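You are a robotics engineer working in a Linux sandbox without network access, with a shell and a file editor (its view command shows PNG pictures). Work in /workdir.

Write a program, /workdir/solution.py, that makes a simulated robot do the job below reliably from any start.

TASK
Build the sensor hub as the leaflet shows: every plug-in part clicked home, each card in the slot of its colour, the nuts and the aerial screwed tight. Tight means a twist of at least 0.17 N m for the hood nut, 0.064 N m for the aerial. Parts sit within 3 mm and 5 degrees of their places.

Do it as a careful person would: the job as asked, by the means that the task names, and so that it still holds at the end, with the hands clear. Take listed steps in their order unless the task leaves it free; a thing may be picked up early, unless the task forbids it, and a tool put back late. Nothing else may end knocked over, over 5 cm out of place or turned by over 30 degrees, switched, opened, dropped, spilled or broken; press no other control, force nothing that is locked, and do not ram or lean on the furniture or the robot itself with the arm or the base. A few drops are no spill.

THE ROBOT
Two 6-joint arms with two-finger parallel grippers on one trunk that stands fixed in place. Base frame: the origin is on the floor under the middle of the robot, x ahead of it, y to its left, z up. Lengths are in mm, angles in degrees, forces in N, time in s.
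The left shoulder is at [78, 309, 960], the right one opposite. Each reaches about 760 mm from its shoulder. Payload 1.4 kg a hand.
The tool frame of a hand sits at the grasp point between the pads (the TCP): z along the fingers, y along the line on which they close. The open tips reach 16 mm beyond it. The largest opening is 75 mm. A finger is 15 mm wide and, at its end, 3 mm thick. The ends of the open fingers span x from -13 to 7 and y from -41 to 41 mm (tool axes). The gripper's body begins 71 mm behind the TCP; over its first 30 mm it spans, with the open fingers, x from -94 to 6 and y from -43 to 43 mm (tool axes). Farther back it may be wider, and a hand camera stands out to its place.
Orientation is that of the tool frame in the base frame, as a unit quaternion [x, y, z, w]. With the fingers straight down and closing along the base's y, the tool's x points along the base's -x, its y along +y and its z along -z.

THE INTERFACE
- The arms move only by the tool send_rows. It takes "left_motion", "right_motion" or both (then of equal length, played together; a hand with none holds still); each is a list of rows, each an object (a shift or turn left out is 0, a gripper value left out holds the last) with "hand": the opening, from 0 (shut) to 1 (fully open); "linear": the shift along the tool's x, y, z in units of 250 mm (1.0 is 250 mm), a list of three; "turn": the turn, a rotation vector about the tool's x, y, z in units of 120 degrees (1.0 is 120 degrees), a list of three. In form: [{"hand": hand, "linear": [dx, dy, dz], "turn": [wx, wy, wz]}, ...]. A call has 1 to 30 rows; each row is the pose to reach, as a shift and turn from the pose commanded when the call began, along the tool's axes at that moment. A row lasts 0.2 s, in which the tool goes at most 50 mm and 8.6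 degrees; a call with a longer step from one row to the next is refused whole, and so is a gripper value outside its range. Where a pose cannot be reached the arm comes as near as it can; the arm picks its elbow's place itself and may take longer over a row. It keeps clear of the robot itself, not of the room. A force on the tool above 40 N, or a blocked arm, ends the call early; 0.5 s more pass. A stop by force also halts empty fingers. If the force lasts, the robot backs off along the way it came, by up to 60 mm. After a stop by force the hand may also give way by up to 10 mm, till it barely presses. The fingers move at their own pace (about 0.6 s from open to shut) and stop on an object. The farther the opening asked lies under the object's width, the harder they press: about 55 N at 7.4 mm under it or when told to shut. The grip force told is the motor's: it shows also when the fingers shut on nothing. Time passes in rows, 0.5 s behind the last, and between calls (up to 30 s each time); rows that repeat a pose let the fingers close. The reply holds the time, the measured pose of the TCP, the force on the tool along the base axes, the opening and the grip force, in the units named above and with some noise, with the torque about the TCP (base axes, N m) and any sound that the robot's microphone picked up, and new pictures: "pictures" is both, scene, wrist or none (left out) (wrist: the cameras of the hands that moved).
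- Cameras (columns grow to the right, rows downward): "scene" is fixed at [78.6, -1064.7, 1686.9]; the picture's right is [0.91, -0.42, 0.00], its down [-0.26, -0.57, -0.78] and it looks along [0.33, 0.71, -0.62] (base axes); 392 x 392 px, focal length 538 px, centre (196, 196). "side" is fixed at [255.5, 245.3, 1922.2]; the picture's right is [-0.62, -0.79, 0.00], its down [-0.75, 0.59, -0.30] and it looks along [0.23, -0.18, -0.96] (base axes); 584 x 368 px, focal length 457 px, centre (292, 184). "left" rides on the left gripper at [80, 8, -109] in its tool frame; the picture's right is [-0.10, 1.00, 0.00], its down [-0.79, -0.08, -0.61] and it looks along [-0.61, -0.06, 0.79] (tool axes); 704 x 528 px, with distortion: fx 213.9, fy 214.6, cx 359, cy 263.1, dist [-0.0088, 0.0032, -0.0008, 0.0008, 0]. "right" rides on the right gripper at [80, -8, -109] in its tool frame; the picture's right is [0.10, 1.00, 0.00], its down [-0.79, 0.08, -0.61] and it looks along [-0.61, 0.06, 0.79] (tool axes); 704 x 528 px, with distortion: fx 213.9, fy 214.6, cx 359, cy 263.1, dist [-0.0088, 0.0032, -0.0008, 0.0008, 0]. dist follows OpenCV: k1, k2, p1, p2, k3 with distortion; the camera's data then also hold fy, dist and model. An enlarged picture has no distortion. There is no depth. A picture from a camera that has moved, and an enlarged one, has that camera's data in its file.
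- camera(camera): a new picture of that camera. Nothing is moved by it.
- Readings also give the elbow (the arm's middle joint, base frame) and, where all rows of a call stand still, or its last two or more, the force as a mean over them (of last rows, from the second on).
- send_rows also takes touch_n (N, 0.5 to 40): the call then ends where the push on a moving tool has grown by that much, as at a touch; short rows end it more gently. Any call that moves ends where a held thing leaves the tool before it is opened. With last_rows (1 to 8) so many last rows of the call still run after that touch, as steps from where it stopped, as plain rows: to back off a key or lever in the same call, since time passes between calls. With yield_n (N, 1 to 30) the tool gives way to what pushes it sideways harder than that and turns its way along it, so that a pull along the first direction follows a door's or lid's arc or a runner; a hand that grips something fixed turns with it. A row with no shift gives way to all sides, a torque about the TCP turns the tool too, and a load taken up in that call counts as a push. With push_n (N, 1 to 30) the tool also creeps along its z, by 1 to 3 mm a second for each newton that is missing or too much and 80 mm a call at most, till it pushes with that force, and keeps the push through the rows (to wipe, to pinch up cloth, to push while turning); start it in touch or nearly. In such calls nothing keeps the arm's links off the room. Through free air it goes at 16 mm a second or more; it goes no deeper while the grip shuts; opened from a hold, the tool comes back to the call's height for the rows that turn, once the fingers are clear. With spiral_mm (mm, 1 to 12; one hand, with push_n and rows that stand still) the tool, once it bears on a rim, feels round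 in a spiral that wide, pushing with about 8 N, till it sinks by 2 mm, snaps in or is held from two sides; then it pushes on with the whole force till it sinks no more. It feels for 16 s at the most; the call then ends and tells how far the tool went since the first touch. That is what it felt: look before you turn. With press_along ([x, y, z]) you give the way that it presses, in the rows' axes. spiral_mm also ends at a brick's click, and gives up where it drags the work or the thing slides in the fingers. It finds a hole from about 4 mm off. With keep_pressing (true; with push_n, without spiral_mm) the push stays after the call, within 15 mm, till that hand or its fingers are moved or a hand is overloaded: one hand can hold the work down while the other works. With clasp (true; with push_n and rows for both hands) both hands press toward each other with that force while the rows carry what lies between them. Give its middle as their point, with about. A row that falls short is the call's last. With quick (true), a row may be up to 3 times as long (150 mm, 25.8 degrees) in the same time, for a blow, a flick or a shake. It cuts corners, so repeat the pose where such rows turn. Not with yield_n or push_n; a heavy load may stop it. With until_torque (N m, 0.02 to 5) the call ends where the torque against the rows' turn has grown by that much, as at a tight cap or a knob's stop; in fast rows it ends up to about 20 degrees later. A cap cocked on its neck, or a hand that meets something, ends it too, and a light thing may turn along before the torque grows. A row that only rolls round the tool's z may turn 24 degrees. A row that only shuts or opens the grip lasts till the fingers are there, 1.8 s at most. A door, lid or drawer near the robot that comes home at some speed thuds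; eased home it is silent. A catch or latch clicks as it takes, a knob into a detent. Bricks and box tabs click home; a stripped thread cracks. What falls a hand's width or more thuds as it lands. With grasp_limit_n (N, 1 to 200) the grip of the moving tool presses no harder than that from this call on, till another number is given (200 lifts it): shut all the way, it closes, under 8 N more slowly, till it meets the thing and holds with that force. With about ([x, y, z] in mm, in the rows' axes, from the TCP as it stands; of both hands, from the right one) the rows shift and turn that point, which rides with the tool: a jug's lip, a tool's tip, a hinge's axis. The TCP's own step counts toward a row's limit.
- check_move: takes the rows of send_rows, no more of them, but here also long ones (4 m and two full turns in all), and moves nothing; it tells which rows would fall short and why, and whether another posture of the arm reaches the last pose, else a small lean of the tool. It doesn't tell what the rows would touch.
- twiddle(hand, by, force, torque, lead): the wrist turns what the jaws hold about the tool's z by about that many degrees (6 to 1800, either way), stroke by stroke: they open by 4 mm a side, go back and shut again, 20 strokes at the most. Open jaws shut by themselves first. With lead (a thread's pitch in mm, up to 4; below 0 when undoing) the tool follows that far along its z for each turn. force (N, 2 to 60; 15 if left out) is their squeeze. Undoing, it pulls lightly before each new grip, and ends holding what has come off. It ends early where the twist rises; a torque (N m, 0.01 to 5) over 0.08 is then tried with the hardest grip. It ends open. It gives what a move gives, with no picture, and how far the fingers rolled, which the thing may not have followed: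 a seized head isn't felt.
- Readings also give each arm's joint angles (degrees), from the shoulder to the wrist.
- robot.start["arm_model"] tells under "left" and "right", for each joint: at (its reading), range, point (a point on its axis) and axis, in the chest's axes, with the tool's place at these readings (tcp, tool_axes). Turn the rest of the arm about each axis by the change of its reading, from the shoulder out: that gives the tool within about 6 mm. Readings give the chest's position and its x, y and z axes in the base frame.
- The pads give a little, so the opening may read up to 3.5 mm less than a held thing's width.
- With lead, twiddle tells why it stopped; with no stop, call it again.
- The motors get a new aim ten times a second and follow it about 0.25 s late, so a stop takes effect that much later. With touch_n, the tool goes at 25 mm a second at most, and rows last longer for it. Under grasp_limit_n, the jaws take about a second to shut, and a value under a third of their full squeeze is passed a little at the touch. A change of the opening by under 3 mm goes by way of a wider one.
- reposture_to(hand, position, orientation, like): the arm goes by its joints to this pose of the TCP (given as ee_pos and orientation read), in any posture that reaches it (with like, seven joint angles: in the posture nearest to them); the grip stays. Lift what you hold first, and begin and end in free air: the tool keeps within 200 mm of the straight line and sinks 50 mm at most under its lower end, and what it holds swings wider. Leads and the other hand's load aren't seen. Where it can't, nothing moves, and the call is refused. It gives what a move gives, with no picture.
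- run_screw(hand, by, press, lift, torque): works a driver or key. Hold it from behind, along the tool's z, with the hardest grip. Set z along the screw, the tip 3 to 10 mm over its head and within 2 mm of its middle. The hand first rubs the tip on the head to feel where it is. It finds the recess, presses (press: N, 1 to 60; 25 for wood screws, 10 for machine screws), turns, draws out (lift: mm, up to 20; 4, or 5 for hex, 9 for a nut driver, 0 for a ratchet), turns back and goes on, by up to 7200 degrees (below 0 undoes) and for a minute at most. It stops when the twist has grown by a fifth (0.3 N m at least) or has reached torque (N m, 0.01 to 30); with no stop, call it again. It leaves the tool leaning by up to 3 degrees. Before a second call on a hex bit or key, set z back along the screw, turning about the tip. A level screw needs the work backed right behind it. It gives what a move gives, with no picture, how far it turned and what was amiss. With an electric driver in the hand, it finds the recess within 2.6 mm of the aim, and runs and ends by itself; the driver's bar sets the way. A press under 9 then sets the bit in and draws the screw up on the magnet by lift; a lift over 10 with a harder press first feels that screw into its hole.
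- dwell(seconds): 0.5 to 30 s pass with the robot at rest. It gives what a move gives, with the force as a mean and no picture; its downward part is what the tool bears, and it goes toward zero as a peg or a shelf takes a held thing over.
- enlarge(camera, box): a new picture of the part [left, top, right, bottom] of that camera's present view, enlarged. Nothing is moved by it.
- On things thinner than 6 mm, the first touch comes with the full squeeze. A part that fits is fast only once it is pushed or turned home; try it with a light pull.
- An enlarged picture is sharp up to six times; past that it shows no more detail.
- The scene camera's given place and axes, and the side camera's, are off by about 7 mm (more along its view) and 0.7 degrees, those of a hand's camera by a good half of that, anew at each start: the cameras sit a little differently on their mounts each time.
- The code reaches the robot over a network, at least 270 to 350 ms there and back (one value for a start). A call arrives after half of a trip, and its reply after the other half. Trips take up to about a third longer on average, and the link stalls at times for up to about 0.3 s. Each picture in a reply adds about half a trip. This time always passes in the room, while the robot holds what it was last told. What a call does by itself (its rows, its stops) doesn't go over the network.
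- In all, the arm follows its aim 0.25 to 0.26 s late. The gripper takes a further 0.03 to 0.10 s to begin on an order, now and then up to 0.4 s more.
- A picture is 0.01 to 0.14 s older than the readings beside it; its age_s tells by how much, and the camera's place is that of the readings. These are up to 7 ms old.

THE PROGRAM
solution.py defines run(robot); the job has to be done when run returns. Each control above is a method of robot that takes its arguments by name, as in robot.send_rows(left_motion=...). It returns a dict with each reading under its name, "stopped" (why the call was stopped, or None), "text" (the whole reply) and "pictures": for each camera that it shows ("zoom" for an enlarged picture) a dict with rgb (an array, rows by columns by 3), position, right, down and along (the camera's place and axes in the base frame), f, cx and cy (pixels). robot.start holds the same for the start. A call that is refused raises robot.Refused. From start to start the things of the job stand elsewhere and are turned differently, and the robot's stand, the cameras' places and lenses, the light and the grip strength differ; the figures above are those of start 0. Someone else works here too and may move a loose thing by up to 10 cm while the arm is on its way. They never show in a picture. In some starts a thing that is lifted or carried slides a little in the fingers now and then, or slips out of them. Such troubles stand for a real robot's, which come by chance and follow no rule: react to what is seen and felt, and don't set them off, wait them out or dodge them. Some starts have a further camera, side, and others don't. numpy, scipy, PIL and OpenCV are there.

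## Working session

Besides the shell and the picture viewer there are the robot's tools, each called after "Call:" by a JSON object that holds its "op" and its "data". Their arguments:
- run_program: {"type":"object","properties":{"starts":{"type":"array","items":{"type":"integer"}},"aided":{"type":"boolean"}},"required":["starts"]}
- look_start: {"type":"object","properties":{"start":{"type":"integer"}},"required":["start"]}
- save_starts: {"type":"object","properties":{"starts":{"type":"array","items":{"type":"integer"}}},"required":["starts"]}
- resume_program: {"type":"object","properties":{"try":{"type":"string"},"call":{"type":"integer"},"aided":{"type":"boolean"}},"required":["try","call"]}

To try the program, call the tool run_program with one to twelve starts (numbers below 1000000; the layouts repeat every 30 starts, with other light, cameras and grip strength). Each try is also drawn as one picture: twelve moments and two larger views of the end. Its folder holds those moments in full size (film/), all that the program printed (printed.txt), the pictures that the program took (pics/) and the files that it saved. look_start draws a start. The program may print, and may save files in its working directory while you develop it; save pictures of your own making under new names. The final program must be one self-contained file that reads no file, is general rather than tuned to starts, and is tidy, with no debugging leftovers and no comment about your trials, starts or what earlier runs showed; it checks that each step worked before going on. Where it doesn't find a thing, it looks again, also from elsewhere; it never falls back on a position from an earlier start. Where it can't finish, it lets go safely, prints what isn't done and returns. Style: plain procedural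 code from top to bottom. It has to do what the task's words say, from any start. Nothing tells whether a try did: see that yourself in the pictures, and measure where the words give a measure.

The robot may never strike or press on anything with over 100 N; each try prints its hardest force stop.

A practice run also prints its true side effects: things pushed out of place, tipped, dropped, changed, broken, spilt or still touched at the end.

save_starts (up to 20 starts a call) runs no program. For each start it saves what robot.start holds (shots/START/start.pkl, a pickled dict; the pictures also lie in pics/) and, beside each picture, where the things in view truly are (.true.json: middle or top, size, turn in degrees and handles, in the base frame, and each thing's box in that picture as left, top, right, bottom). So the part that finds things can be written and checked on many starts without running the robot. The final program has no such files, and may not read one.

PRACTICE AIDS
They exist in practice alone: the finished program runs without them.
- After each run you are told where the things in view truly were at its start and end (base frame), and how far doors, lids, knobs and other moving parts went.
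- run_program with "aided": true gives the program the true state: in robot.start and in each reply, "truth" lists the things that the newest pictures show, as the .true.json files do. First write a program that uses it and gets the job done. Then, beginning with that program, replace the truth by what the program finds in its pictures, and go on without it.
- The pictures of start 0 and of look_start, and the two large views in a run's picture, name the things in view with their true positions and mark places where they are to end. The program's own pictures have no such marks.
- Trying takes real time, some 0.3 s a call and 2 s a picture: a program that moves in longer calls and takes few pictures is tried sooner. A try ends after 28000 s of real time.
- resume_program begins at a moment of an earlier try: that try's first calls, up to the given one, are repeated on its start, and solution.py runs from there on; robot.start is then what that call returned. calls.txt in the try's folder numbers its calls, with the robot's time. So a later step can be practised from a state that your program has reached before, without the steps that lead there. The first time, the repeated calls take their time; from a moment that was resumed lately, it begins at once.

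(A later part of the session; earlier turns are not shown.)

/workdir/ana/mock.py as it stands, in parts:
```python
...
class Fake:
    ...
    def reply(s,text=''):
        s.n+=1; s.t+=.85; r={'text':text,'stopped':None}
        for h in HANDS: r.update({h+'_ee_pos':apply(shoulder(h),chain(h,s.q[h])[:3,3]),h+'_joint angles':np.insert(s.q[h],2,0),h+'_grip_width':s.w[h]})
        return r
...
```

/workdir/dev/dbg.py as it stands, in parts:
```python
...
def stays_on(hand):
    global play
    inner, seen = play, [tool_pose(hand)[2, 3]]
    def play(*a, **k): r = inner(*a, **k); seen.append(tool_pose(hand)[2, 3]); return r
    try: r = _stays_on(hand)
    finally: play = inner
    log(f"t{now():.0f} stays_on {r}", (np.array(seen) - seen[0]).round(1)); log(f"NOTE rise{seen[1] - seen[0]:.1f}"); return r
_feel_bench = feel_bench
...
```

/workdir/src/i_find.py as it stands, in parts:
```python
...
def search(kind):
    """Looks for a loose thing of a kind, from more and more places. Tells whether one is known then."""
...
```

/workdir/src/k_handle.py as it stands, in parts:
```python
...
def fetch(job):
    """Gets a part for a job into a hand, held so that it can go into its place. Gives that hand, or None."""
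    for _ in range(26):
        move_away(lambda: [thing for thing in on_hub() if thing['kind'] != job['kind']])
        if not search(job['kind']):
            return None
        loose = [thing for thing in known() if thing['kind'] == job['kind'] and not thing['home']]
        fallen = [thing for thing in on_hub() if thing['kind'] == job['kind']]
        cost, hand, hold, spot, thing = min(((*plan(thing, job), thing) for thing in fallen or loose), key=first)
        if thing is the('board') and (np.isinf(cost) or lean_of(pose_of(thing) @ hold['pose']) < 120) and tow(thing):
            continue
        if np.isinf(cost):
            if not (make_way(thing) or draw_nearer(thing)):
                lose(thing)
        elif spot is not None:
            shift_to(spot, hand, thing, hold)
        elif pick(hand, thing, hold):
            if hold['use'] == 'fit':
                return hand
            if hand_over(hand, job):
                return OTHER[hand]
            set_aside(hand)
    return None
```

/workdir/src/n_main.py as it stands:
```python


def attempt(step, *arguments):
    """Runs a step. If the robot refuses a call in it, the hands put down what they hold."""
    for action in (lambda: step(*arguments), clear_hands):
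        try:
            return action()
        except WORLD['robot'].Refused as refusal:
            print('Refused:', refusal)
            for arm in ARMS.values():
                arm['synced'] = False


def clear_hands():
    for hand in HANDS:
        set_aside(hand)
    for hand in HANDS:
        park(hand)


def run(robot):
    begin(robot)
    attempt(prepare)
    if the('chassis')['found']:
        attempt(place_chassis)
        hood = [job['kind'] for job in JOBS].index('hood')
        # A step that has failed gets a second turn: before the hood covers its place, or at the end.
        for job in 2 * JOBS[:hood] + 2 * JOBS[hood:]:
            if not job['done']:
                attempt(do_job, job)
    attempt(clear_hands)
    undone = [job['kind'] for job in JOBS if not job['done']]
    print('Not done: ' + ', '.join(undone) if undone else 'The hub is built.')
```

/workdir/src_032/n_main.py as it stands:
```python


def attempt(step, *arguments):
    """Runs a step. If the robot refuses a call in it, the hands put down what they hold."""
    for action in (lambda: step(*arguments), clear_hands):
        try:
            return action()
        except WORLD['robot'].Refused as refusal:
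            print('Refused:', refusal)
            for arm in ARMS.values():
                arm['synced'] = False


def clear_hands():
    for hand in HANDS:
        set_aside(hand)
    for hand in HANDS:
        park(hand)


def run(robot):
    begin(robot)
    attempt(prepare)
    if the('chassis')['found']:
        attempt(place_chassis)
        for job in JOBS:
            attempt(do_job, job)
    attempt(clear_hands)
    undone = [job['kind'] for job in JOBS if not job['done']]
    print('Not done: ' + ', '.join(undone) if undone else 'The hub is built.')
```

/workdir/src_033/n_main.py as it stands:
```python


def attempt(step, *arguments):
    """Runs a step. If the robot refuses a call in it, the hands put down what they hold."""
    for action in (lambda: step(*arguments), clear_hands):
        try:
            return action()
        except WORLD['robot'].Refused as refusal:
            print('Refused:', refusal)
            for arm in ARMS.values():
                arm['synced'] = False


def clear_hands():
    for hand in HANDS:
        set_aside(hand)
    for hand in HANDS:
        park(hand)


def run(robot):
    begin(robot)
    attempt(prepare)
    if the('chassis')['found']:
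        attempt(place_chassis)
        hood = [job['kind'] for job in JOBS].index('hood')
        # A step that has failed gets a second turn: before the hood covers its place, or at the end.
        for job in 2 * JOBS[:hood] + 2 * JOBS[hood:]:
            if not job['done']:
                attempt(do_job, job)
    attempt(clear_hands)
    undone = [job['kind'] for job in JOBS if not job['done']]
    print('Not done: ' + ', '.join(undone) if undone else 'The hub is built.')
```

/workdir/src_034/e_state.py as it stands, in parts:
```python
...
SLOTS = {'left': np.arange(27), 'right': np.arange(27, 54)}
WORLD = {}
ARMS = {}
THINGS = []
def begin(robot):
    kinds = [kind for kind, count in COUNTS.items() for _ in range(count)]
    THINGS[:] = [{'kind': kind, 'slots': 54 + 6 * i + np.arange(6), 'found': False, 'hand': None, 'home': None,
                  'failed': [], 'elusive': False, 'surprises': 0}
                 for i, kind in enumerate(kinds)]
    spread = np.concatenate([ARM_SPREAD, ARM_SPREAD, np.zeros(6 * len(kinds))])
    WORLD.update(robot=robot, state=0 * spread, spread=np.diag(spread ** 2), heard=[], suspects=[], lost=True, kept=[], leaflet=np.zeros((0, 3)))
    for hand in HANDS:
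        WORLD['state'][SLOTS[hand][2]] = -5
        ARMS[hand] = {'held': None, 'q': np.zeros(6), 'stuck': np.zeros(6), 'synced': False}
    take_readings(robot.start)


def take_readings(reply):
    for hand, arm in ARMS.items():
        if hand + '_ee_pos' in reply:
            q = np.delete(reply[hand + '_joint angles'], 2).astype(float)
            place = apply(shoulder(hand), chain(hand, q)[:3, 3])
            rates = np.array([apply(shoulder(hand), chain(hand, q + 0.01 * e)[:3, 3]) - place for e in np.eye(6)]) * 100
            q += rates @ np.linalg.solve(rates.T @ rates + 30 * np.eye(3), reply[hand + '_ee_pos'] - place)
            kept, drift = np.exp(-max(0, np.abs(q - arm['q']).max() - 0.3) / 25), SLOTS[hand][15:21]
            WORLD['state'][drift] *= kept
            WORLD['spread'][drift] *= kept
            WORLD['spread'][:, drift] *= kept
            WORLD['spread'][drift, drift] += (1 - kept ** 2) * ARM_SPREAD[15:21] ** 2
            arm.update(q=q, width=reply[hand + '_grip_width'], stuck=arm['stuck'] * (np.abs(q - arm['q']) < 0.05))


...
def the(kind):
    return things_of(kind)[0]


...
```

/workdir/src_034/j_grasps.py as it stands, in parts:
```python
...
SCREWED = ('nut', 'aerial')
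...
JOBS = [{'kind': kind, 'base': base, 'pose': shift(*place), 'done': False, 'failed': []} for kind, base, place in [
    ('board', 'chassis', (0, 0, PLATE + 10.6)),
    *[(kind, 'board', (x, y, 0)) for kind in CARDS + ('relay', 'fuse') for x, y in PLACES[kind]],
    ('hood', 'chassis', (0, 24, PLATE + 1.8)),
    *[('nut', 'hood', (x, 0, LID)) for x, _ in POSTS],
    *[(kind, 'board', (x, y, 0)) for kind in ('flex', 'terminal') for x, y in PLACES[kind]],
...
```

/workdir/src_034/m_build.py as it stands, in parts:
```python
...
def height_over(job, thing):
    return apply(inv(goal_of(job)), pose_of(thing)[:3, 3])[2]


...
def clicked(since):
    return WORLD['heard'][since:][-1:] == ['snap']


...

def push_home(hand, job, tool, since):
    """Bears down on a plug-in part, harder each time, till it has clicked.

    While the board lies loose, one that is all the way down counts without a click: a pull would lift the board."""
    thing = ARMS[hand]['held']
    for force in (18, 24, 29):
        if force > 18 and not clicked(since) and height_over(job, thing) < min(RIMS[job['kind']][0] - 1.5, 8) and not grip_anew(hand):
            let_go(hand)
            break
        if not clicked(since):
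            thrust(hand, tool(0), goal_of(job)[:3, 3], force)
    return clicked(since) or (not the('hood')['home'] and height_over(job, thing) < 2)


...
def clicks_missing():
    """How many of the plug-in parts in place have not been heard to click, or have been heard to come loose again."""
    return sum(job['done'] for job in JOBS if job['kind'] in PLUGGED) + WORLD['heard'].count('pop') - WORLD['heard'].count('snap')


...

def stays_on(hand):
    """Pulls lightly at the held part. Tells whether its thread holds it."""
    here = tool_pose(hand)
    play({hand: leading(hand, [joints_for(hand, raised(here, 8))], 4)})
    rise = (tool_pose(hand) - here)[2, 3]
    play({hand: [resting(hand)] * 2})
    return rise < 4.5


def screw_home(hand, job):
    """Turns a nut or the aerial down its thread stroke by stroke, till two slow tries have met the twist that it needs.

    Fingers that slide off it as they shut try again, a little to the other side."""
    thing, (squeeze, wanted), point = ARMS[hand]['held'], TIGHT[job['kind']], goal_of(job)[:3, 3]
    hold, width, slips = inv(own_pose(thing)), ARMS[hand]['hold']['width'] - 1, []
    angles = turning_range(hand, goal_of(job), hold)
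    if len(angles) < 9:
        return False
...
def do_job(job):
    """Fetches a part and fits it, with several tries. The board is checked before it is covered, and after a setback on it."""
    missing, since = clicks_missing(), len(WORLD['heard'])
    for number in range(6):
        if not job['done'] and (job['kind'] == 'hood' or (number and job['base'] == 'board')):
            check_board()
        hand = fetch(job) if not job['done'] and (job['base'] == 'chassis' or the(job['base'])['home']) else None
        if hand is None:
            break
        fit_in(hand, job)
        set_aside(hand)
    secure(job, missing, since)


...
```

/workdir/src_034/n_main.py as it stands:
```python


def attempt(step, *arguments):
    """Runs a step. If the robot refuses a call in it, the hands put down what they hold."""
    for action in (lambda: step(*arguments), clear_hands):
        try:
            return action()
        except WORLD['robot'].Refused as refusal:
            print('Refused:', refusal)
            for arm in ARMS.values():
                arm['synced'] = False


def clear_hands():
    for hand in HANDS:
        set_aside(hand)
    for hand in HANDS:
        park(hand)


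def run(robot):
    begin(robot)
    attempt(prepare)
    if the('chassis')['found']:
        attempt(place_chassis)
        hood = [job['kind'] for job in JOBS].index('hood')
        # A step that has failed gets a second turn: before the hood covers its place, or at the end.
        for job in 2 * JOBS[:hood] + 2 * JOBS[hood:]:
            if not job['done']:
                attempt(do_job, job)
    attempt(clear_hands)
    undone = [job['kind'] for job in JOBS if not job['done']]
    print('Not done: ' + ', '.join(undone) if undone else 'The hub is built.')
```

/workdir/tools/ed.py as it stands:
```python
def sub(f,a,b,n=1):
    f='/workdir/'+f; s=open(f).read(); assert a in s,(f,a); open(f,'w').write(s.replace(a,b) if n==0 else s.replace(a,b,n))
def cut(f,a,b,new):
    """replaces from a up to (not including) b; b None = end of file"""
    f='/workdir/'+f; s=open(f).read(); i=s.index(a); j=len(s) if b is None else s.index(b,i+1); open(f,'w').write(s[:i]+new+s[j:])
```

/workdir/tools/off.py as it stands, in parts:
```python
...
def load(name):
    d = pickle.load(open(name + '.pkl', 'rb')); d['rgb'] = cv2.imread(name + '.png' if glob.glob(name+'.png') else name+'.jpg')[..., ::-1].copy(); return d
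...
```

```bash
cd /workdir && grep -n "do_job ===== fuse\|do_job -> fuse" runs/034_start463/log.txt | cut -c1-100; awk '/do_job ===== fuse/{f=1} /do_job ===== hood/{f=0} f' runs/034_start463/log.txt | grep -v "  see p" | cut -c1-170 | sed 's/  */ /g' | head -90; grep -c "A click" runs/03*/printed.txt | grep -v ":0"
```

```text
742:[600] t1048 do_job ===== fuse [82. -3.]
769:[618] t1084   do_job -> fuse DONE=True cpu 83
771:[618] t1084 do_job ===== fuse [42. -3.]
826:[668] t1173   do_job -> fuse DONE=True cpu 86
[600] t1048 do_job ===== fuse [82. -3.]
[600] t1048 pick right fuse fit w10 open26 tilt0 at [313.8 -16.3 739.9] yaw 89.8 lean 0.0 q[ 50. 47. 88. 50. 89. -42.]
[602] t1054 confirm -> fuse True
[603] t1056 settle -> [1.5 0.1 0.1] F[-1. -1. 1.]
[605] t1060 bear -> [0.6 4.8 0.3] F[-0. 0. 5.]
[605] t1060 feel_bench True dz -0.4 chi 0.2
[607] t1062 settle -> [ 0.6 -0.1 0.6] F[ 1. 2. -1.]
[608] t1064 close_on -> True width 8.9 of 10.0
[609] t1065 pick -> True width 8.9
[609] t1065 line_up right fuse goal [ 416.7 -105.7 767.5] yaw -89.8 lean 0.2
[612] t1069 settle -> [ 0.7 -0.7 0.2] F[1. 1. 1.]
[612] t1069 line_up -> ['right'] [ 0.2 0.7 14.3 -0.1 -0.1 179.9] q[ 32. 48. 77. 61. 89. -61.]
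[613] t1069 tuck_in [-1. -1.] from [ 0.7 1.3 14.2 0.3 -0.3 179.6]
[614] t1072 settle -> [2.4 4. 0.6] F[ 2. 2. -0.]
[615] t1074 bear -> [ 2.9 -1.5 0.4] F[ 1. -0. 4.]
[616] > send_rows None heard: snap
[616] t1081 tuck_in -> [ -0. -0.6 -0.2 0.1 0.4 179.8] F[0. 0. 0.]
[616] t1081 push_home -> True [ -0. -0.6 -0.2 0.1 0.4 179.8]
[618] t1084 set_aside None
[618] t1084 do_job -> fuse DONE=True cpu 83
[618] CHECKPOINT j07 618
[618] t1084 do_job ===== fuse [42. -3.]
[618] t1084 pick right fuse fit w10 open26 tilt0 at [ 474.4 -387.9 740. ] yaw 178.9 lean 0.0 q[-10. 61. 62. 62. 89. -12.]
[620] t1088 confirm -> fuse True
[621] t1090 settle -> [ 1.4 -0.5 0.1] F[-3. -1. 1.]
[623] t1094 bear -> [1.8 4.2 0.3] F[ 1. -1. 6.]
[623] t1094 feel_bench True dz 0.1 chi 0.0
[625] t1096 settle -> [ 0.4 -0.4 0.4] F[-3. 0. 0.]
[626] t1097 close_on -> True width 8.9 of 10.0
[627] t1099 pick -> True width 8.9
[627] t1099 line_up right fuse goal [416.8 -65.6 767.4] yaw -89.7 lean 0.3
[630] t1105 settle -> [ 1.6 -0.5 0.4] F[1. 0. 0.]
[630] t1105 line_up -> ['right'] [-0.8 -1.3 14.5 -0.2 -0.3 0.2] q[ 37. 53. 67. 66. 89. -56.]
[631] t1105 tuck_in [-1. -1.] from [-0.5 -1.8 14.5 -0.1 -0.5 0.2]
[634] t1110 settle -> [0.9 2.4 1.1] F[-0. 0. -0.]
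[635] t1113 bear -> [0.9 0.5 0.2] F[1. 1. 2.]
[636] t1120 tuck_in -> [ 0.1 -0.7 0.2 -0.2 -0.2 -0.2] F[2. 0. 0.]
[637] t1120 has_entered -> fuse True [-0.3 -0.3 0.6 -0.2 -0.6 -0.4]
[638] t1125 thrust -> 18 [1.1 0. 0.5] F[-1. -0. 3.]
[641] t1128 grip_anew -> True width 8.8
[642] t1132 thrust -> 24 [ 0.8 -0.6 0.3] F[-0. -0. 2.]
[645] t1136 grip_anew -> True width 8.9
[646] t1140 thrust -> 29 [ 1.5 -1. 0.4] F[-1. -0. 4.]
[646] t1140 push_home -> True [-0.3 -1.5 -1. -0.3 -0.3 0.1]
[648] t1142 set_aside None
[648] t1142 press_on fuse [42. -3.] 22 missing 1
[652] t1147 settle -> [ 0.6 -0.1 1. ] F[1. 0. 1.]
[654] t1149 settle -> [ 0.3 -1.6 0.5] F[-0. 0. 1.]
[655] t1151 bear -> [ 1.1 -0.7 0.2] F[2. 1. 0.]
[656] t1154 thrust -> 22 [ 1.4 -1.3 0.4] F[-2. -0. 4.]
[658] t1157 press_on -> missing 1
[658] t1157 press_on fuse [42. -3.] 28 missing 1
[661] t1161 settle -> [1.1 0.1 0.3] F[ 0. 0. -0.]
[664] t1164 settle -> [0.8 0.2 1.4] F[-1. -0. 0.]
[665] t1166 bear -> [ 0.3 -1.1 0.1] F[ 0. -1. 5.]
[666] t1170 thrust -> 28 [ 1. -0.8 0.3] F[-1. -1. 2.]
[668] t1173 press_on -> missing 1
[668] t1173 do_job -> fuse DONE=True cpu 86
[668] CHECKPOINT j08 668
runs/033_start443/printed.txt:1
runs/034_start463/printed.txt:1
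```

```bash
cd /workdir && cat runs/033_start443/printed.txt; n=$(grep -n "press_on " runs/033_start443/log.txt | head -1 | cut -d: -f1); sed -n "$((n-45)),$((n+3))p" runs/033_start443/log.txt | grep -v "  see p" | cut -c1-150 | sed 's/  */ /g'; for d in runs/03[0-4]_start*; do echo -n "$(basename $d | sed s/start//):$(grep -o 'snap' $d/log.txt | wc -l)/$(grep 'heard' $d/log.txt | grep -o 'pop' | wc -l) "; done; echo; grep -h -o "heard.*" runs/03*/log.txt | sort | uniq -c | sort -rn | head -12; grep "heard" runs/034_start463/log.txt | tr '\n' ';'
```

```text
A click was not heard at the yellow.
t 1757 cpu 80 not:
[181] t294 feel_bench True dz -1.4 chi 1.5
[182] t296 close_on -> True width 55.0 of 56.0
[183] t297 pick -> True width 55.0
[183] t297 hand_over left
[189] t309 settle -> [ 1.2 -0.9 0.3] F[-4. -2. -0.]
[193] t314 settle -> [ 1. -0.2 1. ] F[-0. -0. 1.]
[194] t315 close_on -> True width 10.9 of 12.0
[196] t318 hand_over -> True
[196] t318 line_up right yellow goal [466.8 70.1 767.7] yaw -90.9 lean 0.1
[198] t324 viewpoint -> True
[202] t332 settle -> [ 0.3 -0.4 0.2] F[-2. -2. 0.]
[202] t332 line_up -> ['right', 'left'] [ 0.1 0.3 28.6 0.1 0. -0.2] q[ 47. 54. 58. 40. 112. 40.]
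[207] t337 settle -> [0.5 2.5 0.8] F[2. 2. 0.]
[208] t340 bear -> [ 3.5 -1.8 0.6] F[-2. -2. 5.]
[208] t340 lower_in -> [-3.4 0.5 -1.8 0.3 0.3 0.5]
[210] t340 has_entered -> yellow True [-4.4 1.3 -0.9 0.4 0.6 0.6]
[211] t346 thrust -> 18 [ 4.1 -0.2 0.8] F[-4. -4. 1.]
[214] t350 grip_anew -> True width 11.0
[215] t353 thrust -> 24 [ 2. -3.7 0.6] F[ 0. -0. 0.]
[218] t357 grip_anew -> True width 10.9
[219] t361 thrust -> 29 [ 1.3 -3.8 0.6] F[-1. -2. 2.]
[219] t361 push_home -> True [-1.3 0. -3.8 -0.2 0.5 0.1]
[221] t364 set_aside None
[221] t364 press_on yellow [-67. 20.] 22 missing 1
[225] t377 settle -> [ 0.5 -0.3 0.3] F[ 2. -1. 1.]
030_20:15/1 030_21:15/0 030_22:15/0 030_23:15/0 030_24:13/0 030_25:15/1 030_26:15/0 030_27:15/0 030_28:15/0 030_29:15/0 030_392:15/1 030_404:15/0 031_114:0/0 031_144:0/0 031_174:0/0 031_54:15/0 031_55:15/0 031_84:15/0 032_420:15/0 032_421:15/0 032_422:16/1 032_423:14/0 032_424:16/1 032_425:15/0 032_426:15/0 032_427:15/0 032_428:15/0 032_429:15/0 032_430:15/0 032_431:15/0 033_432:15/0 033_433:15/0 033_434:15/0 033_435:15/0 033_436:16/1 033_437:15/0 033_438:15/0 033_439:15/0 033_440:16/1 033_441:8/0 033_442:15/0 033_443:14/0 034_444:15/0 034_445:15/0 034_446:15/0 034_447:15/0 034_448:0/0 034_449:15/0 034_450:17/2 034_452:16/1 034_458:15/0 034_463:14/0 034_469:15/0 034_471:15/0 
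    704 heard: snap
     37 heard: snap | stops so far: 1, the hardest at 40 N
      9 heard: pop
      4 heard: snap | stops so far: 2, the hardest at 40 N
      1 heard: thud | stopped in row 14 (right hand): the held thing left the tool; the commanded pose is now the measured one
      1 heard: thud | stopped in row 10 (right hand): the held thing left the tool; the commanded pose is now the measured one
      1 heard: pop | stops so far: 1, the hardest at 40 N
[431]    > send_rows None heard: snap;[472]    > send_rows None heard: snap;[513]    > send_rows None heard: snap;[535]    > send_rows None heard: snap;[557]    > send_rows None heard: snap;[598]    > send_rows None heard: snap;[616]    > send_rows None heard: snap;[935]    > send_rows None heard: snap;[969]    > send_rows None heard: snap;[991]    > send_rows None heard: snap;[1037]    > send_rows None heard: snap;[1055]    > send_rows None heard: snap;[1076]    > send_rows None heard: snap;[1094]    > send_rows None heard: snap;
```

```bash
cd /workdir && export OMP_NUM_THREADS=1 OPENBLAS_NUM_THREADS=1 && grep -h -o "NOTE rise.*" runs/03*/log.txt | sed 's/NOTE rise//' | awk '{printf "%d\n",$1+0.5}' | sort -n | uniq -c | tr '\n' ';'; echo; cat > /tmp/e3.py <<'EOF'
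exec(open('/workdir/tools/ed.py').read())
s=open('/workdir/src/m_build.py').read()
i=s.index('def stays_on(hand):'); j=s.index('def screw_home(')
body=s[i:j].replace("Tells whether its thread holds it.","Tells whether its thread or latch holds it.")
s=s[:i]+s[j:]
s=s.replace('def push_home(',body+'def push_home(')
open('/workdir/src/m_build.py','w').write(s)
sub('src/m_build.py',"    While the board lies loose, one that is all the way down counts without a click: a pull would lift the board.\"\"\"",
"    While the board lies loose, one that is all the way down and bears a light pull counts too: drawing it out would lift the board.\"\"\"")
sub('src/m_build.py',"    return clicked(since) or (not the('hood')['home'] and height_over(job, thing) < 2)\n",
"    return clicked(since) or (not the('hood')['home'] and height_over(job, thing) < 2 and (not thing['hand'] or stays_on(hand)))\n")
sub('src/m_build.py',"""        hand = fetch(job) if not job['done'] and (job['base'] == 'chassis' or the(job['base'])['home']) else None
""","""        ready = job['kind'] == 'board' or the('hood' if job['kind'] in SCREWED else 'board')['home']
        hand = fetch(job) if ready and not job['done'] else None
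""")
sub('src/e_state.py',"WORLD = {}\n","# After so many seconds nothing new is begun.\nPATIENCE = 3400\nWORLD = {}\n")
sub('src/e_state.py',"def take_readings(reply):\n","def take_readings(reply):\n    WORLD['time'] = reply.get('time', WORLD['time'])\n")
sub('src/e_state.py',"    WORLD.update(robot=robot, state=0 * spread, spread=np.diag(spread ** 2), heard=[], suspects=[], lost=True, kept=[], leaflet=np.zeros((0, 3)))\n",
"    WORLD.update(robot=robot, time=0, state=0 * spread, spread=np.diag(spread ** 2),\n                 heard=[], suspects=[], lost=True, kept=[], leaflet=np.zeros((0, 3)))\n")
sub('src/k_handle.py',"        if not search(job['kind']):\n","        if WORLD['time'] > PATIENCE or not search(job['kind']):\n")
sub('src/n_main.py',"            if not job['done']:\n","            if not job['done'] and WORLD['time'] < PATIENCE:\n")
sub('src/n_main.py',"    undone = [job['kind'] for job in JOBS if not job['done']]\n","    undone = [job['kind'] for job in JOBS if not job['done']] + ['the click of a plug-in part'] * clicks_missing()\n")
EOF
python3 /tmp/e3.py; cat mk.sh; cat src/a_geo.py | head -30; cat src/l_drag.py; python3 - <<'EOF'
import pickle
c=pickle.load(open('/workdir/runs/034_start463/calls.pkl','rb'))
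print({(n,'time' in r, type(r.get('time')).__name__) for n,k,r,a in c})
EOF
```

```text
     36 0;    101 1;      4 2;      1 3;      1 5;      3 6;      1 13;
#!/bin/bash
# mk.sh [layouts...] : mock on layouts
cd /workdir; export OMP_NUM_THREADS=1 OPENBLAS_NUM_THREADS=1
S=(024_60 025_181 025_212 025_183 025_214 025_245 023_126 023_127 025_218 025_249 025_190 025_221 025_252 023_73 024_74 025_195 025_256 023_77 024_168 024_169)
L="$@"; [ -z "$L" ] && L=$(seq 0 19); mkdir -p /tmp/mk
for l in $L; do echo "$l ${S[$l]}"; done | xargs -P2 -L1 bash -c 'python3 ana/mock.py $MF $1 > /tmp/mk/$0.txt 2>&1'
for l in $L; do echo -n "L$l "; tail -n ${T:-1} /tmp/mk/$l.txt | sed -E 's/terminal/T/g; s/relay/R/g; s/flex/X/g; s/fuse/U/g; s/0[0-9]+_start//; s/ calls [0-9]+ pics [0-9]+//' ; done
import itertools
import re

import cv2
import numpy as np
from scipy.ndimage import maximum_filter1d
from scipy.spatial import ConvexHull, cKDTree
from scipy.spatial.transform import Rotation

TABLE = 740.0
HANDS = ('left', 'right')
SIDE = {'left': 1, 'right': -1}
OTHER = {'left': 'right', 'right': 'left'}


# ---------------------------------------------------------------- poses

def vec(*values):
    return np.array(values, float)


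def first(items):
    return items[0]


def norm(v):
    return float(np.linalg.norm(v))


def unit(v):


# ---------------------------------------------------------------- drawing the chassis into reach

SOLE = np.array([(x, y, 0.0) for x in (-150, 150) for y in (-80, 80)])
LIFT = 62
LEAD = vec(40, 40, 0, 0, 0, 15)


def hub_cost(x, y, yaw):
    """How badly the hands reach the screws, and the sockets from the front, with the chassis at a place."""
    hub = upright(x, y, TABLE, yaw)
    screws = apply(hub, np.array([on_chassis(job)[:3, 3] for job in JOBS if job['kind'] in SCREWED]))
    reach = np.min([np.linalg.norm((screws - shoulder(hand)[:3, 3])[:, :2], axis=1) for hand in HANDS], 0)
    return ((np.maximum(0, reach - 435) / 28) ** 2).sum() + (wrap(yaw + 90) / 15) ** 2 + (y / 110) ** 2 + (max(0, 410 - x) / 30) ** 2


def way_between(*stops):
    """Poses of the chassis, a short step apart, through stops (x, y, yaw)."""
    places = [place for a, b in zip(stops, stops[1:]) for place in np.linspace(a, b, int(norm((b - a) * (1, 1, 2.5)) / 15) + 2)[1:]]
    return [upright(x, y, TABLE, yaw) for x, y, yaw in places]


def swept(way):
    return [apply(pose, SOLE) for pose in way]


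def chassis_way():
    """The best way for the chassis to a place where all work on it is in reach, with few parts to clear from it."""
    pose = pose_of(the('chassis'))
    start = vec(*pose[:2, 3], yaw_of(pose))
    fixed = ~WORLD['bench'] & ~footprints([apply(pose, SOLE)])
    outlines = [(8 if thing['kind'] in RAISED else 4 if thing['kind'] == 'hood' else 0.3,
                 np.nonzero(distance_from(footprints([corners_of(thing)])) < MARGIN + 2)) for thing in known(the('chassis'))]

    def trouble(way):
        area = footprints(swept(way))
        return (area & fixed).sum() / 12 + sum(price for price, cells in outlines if area[cells].any())
    goals = sorted((hub_cost(*goal), goal) for goal in itertools.product(range(380, 541, 8), range(-200, 201, 20), range(-130, -49, 10)))
    goals = sorted((cost + trouble([upright(x, y, TABLE, yaw)]), cost, (x, y, yaw)) for cost, (x, y, yaw) in goals[:1500])
    best = hub_cost(*start) - 1.5, []
    for least, cost, (x, y, yaw) in goals[:60]:
        for angle in [angle for angle in wrap(yaw - start[2]) + vec(-360, 0, 360) if abs(angle) < 230 and least < best[0]]:
            goal = vec(x, y, start[2] + angle)
            for early in ((1, 1, 1), (1, 0, 0), (0, 1, 0), (1, 1, 0), (1, 0, 1), (0, 0, 1)):
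                way = way_between(start, np.where(early, goal, start), goal)
                best = min(best, (cost + trouble(way) + len(way) / 25, way), key=first)
    return best[1]


def post_holds(way):
    """For each hand a grasp on one of the chassis's posts, and how many steps of the way both can follow."""
    cloud, way = obstacles(the('chassis')), np.array([pose_of(the('chassis'))] + way)
    way = way[np.maximum.accumulate([abs(yaw_of(inv(way[0]) @ pose)) for pose in way]) < 55]
    holds = {post: [(pinch(*post, PLATE + 35, heading, tilt), tilt) for heading in range(0, 360, 15) for tilt in range(0, 49, 8)] for post in POSTS}
    costs = {(hand, post): np.array([np.maximum.accumulate(np.maximum(reach_cost(hand, way @ hold), reach_cost(hand, raised(way @ hold, LIFT))))
                                     + (tilt / 30) ** 2 for hold, tilt in holds[post]]) for hand in HANDS for post in POSTS}
    for steps in sorted({len(way) - 1, *range(2, len(way) - 1, 2)} - {0}, reverse=True):
        stops, options = way[[0, steps // 2, steps]], []
        for hand, post in zip(HANDS, sorted(POSTS, key=lambda post: -apply(stops[1], vec(*post, 0))[1])):
            ranked = [(costs[hand, post][i, steps], holds[post][i][0]) for i in np.argsort(costs[hand, post][:, steps])]
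            options.append([(cost, hold) for cost, hold in ranked[:40] if cost < np.inf
                            and min(clearance(gripper(40), pose @ hold, cloud, 4) for pose in stops) > 3])
        for (_, left), (_, right) in sorted(itertools.product(*options), key=lambda pair: pair[0][0] + pair[1][0])[:300]:
            if all(arm_gap('left', joints_for('left', raised(pose @ left, a)), joints_for('right', raised(pose @ right, b))) > 40
                   for a, b in ((0, 0), (0, LIFT), (LIFT, LIFT)) for pose in stops):
                return {'left': left, 'right': right}, steps
    return None, 0


def drag(way):
    """Takes the chassis by its posts and slides it along as much of the way as one grasp allows."""
    chassis = the('chassis')
    holds, steps = post_holds(way)
    if steps < 1:
        return
    for hand in HANDS:
        park(hand)
    for hand in HANDS:
        planned, blocking = pose_of(chassis), len(lying_in(swept(way[:steps]), chassis))
        travel(hand, raised(planned @ holds[hand], LIFT), 40, alone=False)
        discover(hand)
        if not (observe(hand, chassis) or confirm(hand, chassis)):
            return
        if norm(twist(inv(planned) @ pose_of(chassis))) > 20 or len(lying_in(swept(way[:steps]), chassis)) > blocking:
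            return
    for hand in HANDS:
        settle(hand, pose_of(chassis) @ holds[hand], 2.5, 3)
    call('send_rows', left_motion=[{'hand': 0}], right_motion=[{'hand': 0}])
    holds = {hand: inv(pose_of(chassis)) @ tool_pose(hand) for hand in HANDS}

    def dragged():
        ends = [(tool_pose(hand)[:2, 3] @ (1, 1j), holds[hand][:2, 3] @ (1, 1j)) for hand in HANDS]
        spin = (ends[0][0] - ends[1][0]) / (ends[0][1] - ends[1][1])
        middle = (ends[0][0] + ends[1][0] - spin / abs(spin) * (ends[0][1] + ends[1][1])) / 2
        return upright(middle.real, middle.imag, TABLE, np.degrees(np.angle(spin)))
    if all(ARMS[hand]['width'] > 5 for hand in HANDS):
        lead, parts = np.eye(4), np.array_split(np.array(way[:steps]), 1 + steps // 5)
        for part in parts + [parts[-1][-1:]] * 3:
            if not play({hand: paced(hand, [aim_of(hand)] + [limited(joints_for(hand, pose @ lead @ holds[hand])) for pose in part], 10) for hand in HANDS}):
                break
            if norm(twist(inv(dragged()) @ way[steps - 1]) * (1, 1, 1, 2, 2, 2)) < 6:
                break
            lead = from_twist(np.clip(twist(lead) + 0.8 * twist(inv(dragged()) @ part[-1]), -LEAD, LEAD))
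        play({hand: paced(hand, [aim_of(hand), ARMS[hand]['q']], 10) for hand in HANDS})
        set_pose(chassis, dragged(), (8, 8, 0.3, 0.1, 0.1, 4))
    call('send_rows', left_motion=[{'hand': 0.55}], right_motion=[{'hand': 0.55}])
    play({hand: leading(hand, line(hand, raised(tool_pose(hand), LIFT)), 25) for hand in HANDS})
    for hand in HANDS:
        observe(hand, chassis)


def place_chassis():
    for _ in range(9):
        way = chassis_way() if search('chassis') else []
        if not way:
            break
        WORLD['goal'] = way[-1]
        clear_area(swept(way), the('chassis'))
        drag(way)
    WORLD.pop('goal', None)
    move_away(out_of_reach)
    for remedy in (make_way, draw_nearer, draw_nearer):
        if any([remedy(thing) for thing in out_of_reach() if thing['found']]):
            move_away(out_of_reach)
{('reposture_to', True, 'float'), ('enlarge', False, 'NoneType'), ('send_rows', True, 'float')}
```

```bash
cd /workdir && export OMP_NUM_THREADS=1 OPENBLAS_NUM_THREADS=1 && cat > /tmp/e4.py <<'EOF'
exec(open('/workdir/tools/ed.py').read())
sub('src/n_main.py','''If the robot refuses a call in it, the hands put down what they hold."""''','''If it breaks off, as when the robot refuses a call, the hands put down what they hold."""''')
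sub('src/n_main.py',"""        except WORLD['robot'].Refused as refusal:
            print('Refused:', refusal)
""","""        except (WORLD['robot'].Refused, ValueError, LookupError, ArithmeticError, cv2.error) as error:
            print('A step broke off:', repr(error))
""")
EOF
python3 /tmp/e4.py; cat ana/mock.py; (time python3 ana/mock.py 034_448) 2>&1 | tail -22 | cut -c1-220
```

```text
# kinematic dry run of the whole program from a surveyed state: ana/mock.py run...
import sys,time; sys.path.insert(0,'/workdir/tools'); from off import *
exec(src(*sorted(f[9:] for f in glob.glob('/workdir/src/[a-y]_*.py'))))
V='-v' in sys.argv
class Fake:
    Refused=type('Refused',(Exception,),{})
    def __init__(s): s.q={h:ARMS[h]['q'].copy() for h in HANDS}; s.w={h:75 for h in HANDS}; s.t=0; s.n=0; s.pics=0; s.next={}; s.worst=(99,'')
    def reply(s,text=''):
        s.n+=1; s.t+=.85; r={'text':text,'stopped':None}
        for h in HANDS: r.update({h+'_ee_pos':apply(shoulder(h),chain(h,s.q[h])[:3,3]),h+'_joint angles':np.insert(s.q[h],2,0),h+'_grip_width':s.w[h]})
        return r
    def reposture_to(s,**k): return s.reply()
    def twiddle(s,hand,**k): s.t+=60; return s.reply('the twist rose')
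    def send_rows(s,**k):
        for h in HANDS:
            rows=k.get(h+'_motion')
            if rows:
                assert len(rows)<=30; n=len(rows); last=np.eye(4)
                for r in rows:
                    P=from_twist(np.r_[np.array(r.get('linear',(0,0,0)))*250,np.array(r.get('turn',(0,0,0)))*120]); d=twist(inv(last)@P); last=P
                    assert k.get('quick') or norm(d[:3])<=50 and norm(d[3:])<=8.6,d
                    if 'hand' in r: s.w[h]=r['hand']*75 if r['hand']>0 else s.next.get(h,10)
                if 'linear' in rows[0] and not PUSH[0]: s.q[h]=np.clip(NEXTQ.pop(h,ARMS[h]['aim']),LOWEST,HIGHEST)
        s.t+=.2*n; return s.reply('heard: snap' if PUSH[0] else '')
PUSH=[0]; LOG=[]
def say(*a): LOG.append(' '.join(map(str,a))); V and print(f'  {R.t:.0f}',*a)
def snap(hand,p,m=0): R.pics+=1; R.t+=.8; return {}
def register(*a,**k): return True
def confirm(h,t): R.pics+=1; return True
def discover(h):
    R.pics+=1
    for t in THINGS: t['found']='anchor' in t
def survey(done,views=None): return []
def look_round(*a): pass
def wrapf(name,f): 
    g=globals()[name]; globals()[name]=lambda *a,**k: f(g,*a,**k)
def f(g,hand,thing,hold): R.next[hand]=hold['width']-1; r=g(hand,thing,hold); R.next.pop(hand); return r
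wrapf('close_on',f)
def f(g,*a): PUSH[0]=1; r=g(*a); PUSH[0]=0; return r
wrapf('push_home',f)
def f(g,hand,pose,*a,**k): r=g(hand,pose,*a,**k); R.q[hand]=np.clip(joints_for(hand,pose),LOWEST,HIGHEST); take_readings(R.reply()); return r
wrapf('bear',f)
def f(g,hand,path,*a,**k): NEXTQ[hand]=path[-1]; return g(hand,path,*a,**k)
NEXTQ={}
wrapf('leading',f)
def f(g,hand,job,tool):
    c=g(hand,job,tool); k=job['kind']; gap=min(clearance(gripper(ARMS[hand]['width']),tool(RIMS[k][0]-1,leaning(k,c[0],o)),obstacles(),5) for o in (0,3.5)); gap<2.5 and say(f'gap{gap:.1f}'); return c
wrapf('roomy_corners',f)
def is_caught(*a): R.t+=6; return True
def doubt_of(t): return 1
def feel_bench(*a): R.t+=4; return True
def stays_on(*a): return True
def f(g,hand,job): r=turning_range(hand,goal_of(job),inv(own_pose(ARMS[hand]['held']))); say(f'S{np.ptp(r) if len(r) else 0}'); R.t+=150; return True
wrapf('screw_home',f)
def tl(P): return f"{180-lean_of(P):.0f}"
def f(g,hand,thing,hold):
    P=pose_of(thing)@hold['pose']; say(f"{thing['kind']}:{hand[0]}{hold['use'][0]}{tl(P)}/{hold['width']:.0f}"+(f" at {place_of(thing).round()} open {hold['opening']-hold['width']:.0f} q {joints_for(hand,P).round()}" if V else '')); return g(hand,thing,hold)
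wrapf('pick',f)
def f(g,hand,spot): say('>'+(f'{spot[:2,3].round()} {joints_for(hand,spot@inv(own_pose(ARMS[hand]["held"]))).round()}' if V else '')); return g(hand,spot)
wrapf('put_down',f)
def f(g,giver,job):
    r=g(giver,job); say(f"H{'' if r else 'FAIL'}{tl(inv(own_pose(the(job['kind']))))}/{ARMS[OTHER[giver]].get('hold',{}).get('width')}"); return r
wrapf('hand_over',f)
def f(g,way): a=pose_of(the('chassis')); g(way); b=pose_of(the('chassis')); say(f"DRAG{a[:2,3].round()}{yaw_of(a):.0f}>{b[:2,3].round()}{yaw_of(b):.0f}({hub_cost(*b[:2,3],yaw_of(b)):.1f})")
wrapf('drag',f)
def f(g,hand,goal):
    path=g(hand,goal); qs=np.concatenate([np.linspace(a,b,8) for a,b in zip([ARMS[hand]['q']]+path,path)]); cloud=np.concatenate([obstacles(),arm_points(OTHER[hand])]); L=load_of(hand)
    gap=min(clearance(L,tool_pose(hand,q),cloud,10) for q in qs[::2]) if '-c' in sys.argv else 9
    if gap<2: say(f'!route{gap:.0f}')
    return path
wrapf('route',f)
def f(g,*a,**k): r=g(*a,**k); r is None and say('!noview'); return r
wrapf('viewpoint',f)
def f(g,thing,job,must_move=False):
    r=g(thing,job,must_move)
    if np.isinf(r[0]):
        k=thing['kind']; gr=fitting_grasps(k)+(edge_grasps(k) if k in CARDS else []); car=carrying_grasps(k,pose_of(thing),15); T=pose_of(thing)@np.array([e['pose'] for e in car])
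        (job['kind'] in BIG or V) and say(f"INF[{k}{place_of(thing).round().astype(int)} lean{lean_of(pose_of(thing)):.0f} fit{fitting_costs(job,gr).min(1).round(1)} pick{picking_costs(thing,gr,obstacles()).min(1).round(1)} carry{picking_costs(thing,car,obstacles()).min(1).round(1)} reach{vec(*[approach_cost(h,T).min() for h in HANDS]).round(1)}]")
        pickle.dump(({k:v for k,v in WORLD.items() if k!='robot'},ARMS,THINGS,[j['done'] for j in JOBS],[t is thing for t in THINGS].index(True),[j is job for j in JOBS].index(True)),open(f'/tmp/mk/inf_{run[9:]}_{k}.pkl','wb'))
    return r
wrapf('plan',f)
def f(g,thing):
    P=pose_of(thing); lo=globals()['lose']; globals()['lose']=lambda t: set_pose(t,shift(*45*unit((tool_pose(LAST[0])[:3,3]-P[:3,3])*(1,1,0)))@P,np.zeros(6))
    r=g(thing); globals()['lose']=lo; say(f"DRAW{thing['kind']}{r}"+(f"{LAST[0][0]}{180-lean_of(tool_pose(LAST[0])):.0f}" if r else '')); return r
wrapf('draw_nearer',f)
LAST=[None]
def f(g,hand,*a,**k): r=g(hand,*a,**k); LAST[0]=hand; return r
wrapf('travel',f)
def f(g,job,force): say('PRESS'); return g(job,force)
wrapf('press_on',f)
def f(g,thing): r=g(thing); say(f"WAY{thing['kind']}{r}"); return r
wrapf('make_way',f)
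def f(g): r=g(); r and say('FAR',*[t['kind'] for t in r]); return r
wrapf('out_of_reach',f)
for run in [a for a in sys.argv[1:] if a[0]!='-']:
    run=run.replace('_','_start'); w,a,t,_=pickle.load(open(sorted(glob.glob(f'/workdir/runs/{run}/ck_[rs][eu]*.pkl'))[0],'rb'))
    WORLD.clear(); WORLD.update(w,kept=[]); ARMS.update(a); THINGS[:]=t; LOG.clear(); t0=time.time()
    behind = np.flatnonzero(np.abs(GRID[0, :, 1] - place_of(the('chassis'))[1]) < 250)[::2]
    foot = GRID[-1 - WORLD['bench'][::-1, behind].argmax(0), behind]
    WORLD['leaflet'] = np.concatenate([foot + (4 + height / 4, 0, height) for height in range(0, 320, 10)])
    if '-side' in sys.argv: set_pose(the('hood'), upright(*place_of(the('hood'))[:2] - (90, 0), 0, yaw_of(pose_of(the('hood')))) @ resting_poses('hood')[1 + ('-2' in sys.argv)], np.zeros(6))
    for h in HANDS: ARMS[h].update(q=joints_for(h,PARKED[h]),synced=False,width=75,stuck=np.zeros(6))
    for j in JOBS: j.update(done=False,failed=[])
    for th in THINGS: th['home']=None
    R=WORLD['robot']=Fake(); place_chassis()
    for job in JOBS:
        do_job(job)
        if not job['done']: say('NOT:'+job['kind']+('' if all('anchor' in t for t in things_of(job['kind'])) else '(unseen)'))
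        if not job['done'] and job['kind'] in BIG: ARMS['left']['held']=None; set_pose(the(job['kind']),goal_of(job),np.zeros(6),home=the(job['base']))
    print(run,f'cpu {time.time()-t0:.0f} time {R.t:.0f} calls {R.n} pics {R.pics}',' '.join(LOG) if not V else '')
                                                      ~^^^^^^^^^^
  File "/workdir/ana/mock.py", line 87, in f
    def f(g,hand,*a,**k): r=g(hand,*a,**k); LAST[0]=hand; return r
                            ~^^^^^^^^^^^^^
  File "<string>", line 991, in travel
  File "<string>", line 728, in follow
  File "/workdir/ana/mock.py", line 36, in <lambda>
    g=globals()[name]; globals()[name]=lambda *a,**k: f(g,*a,**k)
                                                      ~^^^^^^^^^^
  File "/workdir/ana/mock.py", line 43, in f
    def f(g,hand,path,*a,**k): NEXTQ[hand]=path[-1]; return g(hand,path,*a,**k)
                                                            ~^^^^^^^^^^^^^^^^^^
  File "<string>", line 716, in leading
  File "<string>", line 678, in aim_of
  File "<string>", line 670, in sync
  File "<string>", line 522, in call
  File "<string>", line 505, in take_readings
KeyError: 'time'

real	0m1.816s
user	0m1.548s
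sys	0m0.128s
```

```bash
cd /workdir && export OMP_NUM_THREADS=1 OPENBLAS_NUM_THREADS=1 && sed -i 's/WORLD.update(w,kept=\[\])/WORLD.update(w,kept=[],time=0)/; s/^def look_round(\*a): pass/def look_round(*a): discover(None)/' ana/mock.py && (python3 ana/mock.py -c 034_448 2>&1 | tail -12 | cut -c1-1500 ; ./mk.sh 0 5 | cut -c1-200); cat src/[a-y]_*.py > solution.py; python3 -m pyflakes solution.py 2>&1 | head; grep -n -i "open(\|pickle\|DBG\|start [0-9]\|trial\|earlier run" solution.py; awk 'length>150' solution.py | wc -l
```

```text
034_start448 cpu 43 time 1840 calls 493 pics 291 relay:rf0/28 > relay:rf0/15 > fuse:rf0/10 > flex:rf0/24 > terminal:rf0/22 > DRAG[580. -44.]-89>[460. -40.]-90(3.3) red:lg26/56 > board:lt52/8 blue:lg10/56 > yellow:lg1/56 > red:lg0/56 > board:lc55/42 > board:lf28/22 blue:lg0/56 H36/12 yellow:lg0/56 H28/12 red:lg0/56 H20/12 relay:rf0/28 relay:rf10/15 relay:lf28/15 > relay:rf36/15 fuse:rf0/10 fuse:lr52/25 > fuse:lf28/26 hood:rf48/56 nut:lf4/24 S230 nut:rf0/24 S235 flex:rf28/24 flex:rf28/24 flex:rf0/24 > flex:rf0/12 flex:rf28/12 > flex:rf0/12 terminal:rf0/14 terminal:rf0/14 terminal:rf20/14 aerial:rf4/15 S230
L0 60 cpu 41 time 1769 R:lf0/28 > U:rf0/10 > X:lf0/12 > T:rf0/14 > T:lf0/14 > nut:rf0/24 > DRAG[569.  39.]-90>[404.  20.]-90(0.1) red:lc10/12 > board:lf44/39 > board:lf20/39 blue:lg8/56 H36/12 yellow:
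L5 245 cpu 45 time 1747 R:rf0/15 > R:lf0/28 > T:rf0/14 > nut:lf0/24 > nut:lf0/24 > DRAG[521.  96.]-90>[412.   0.]-90(0.0) U:lf36/10 > board:lf27/39 > board:lf20/39 blue:lc10/32 > blue:lg0/56 H28/12 ye
python3.13: No module named pyflakes
5
```

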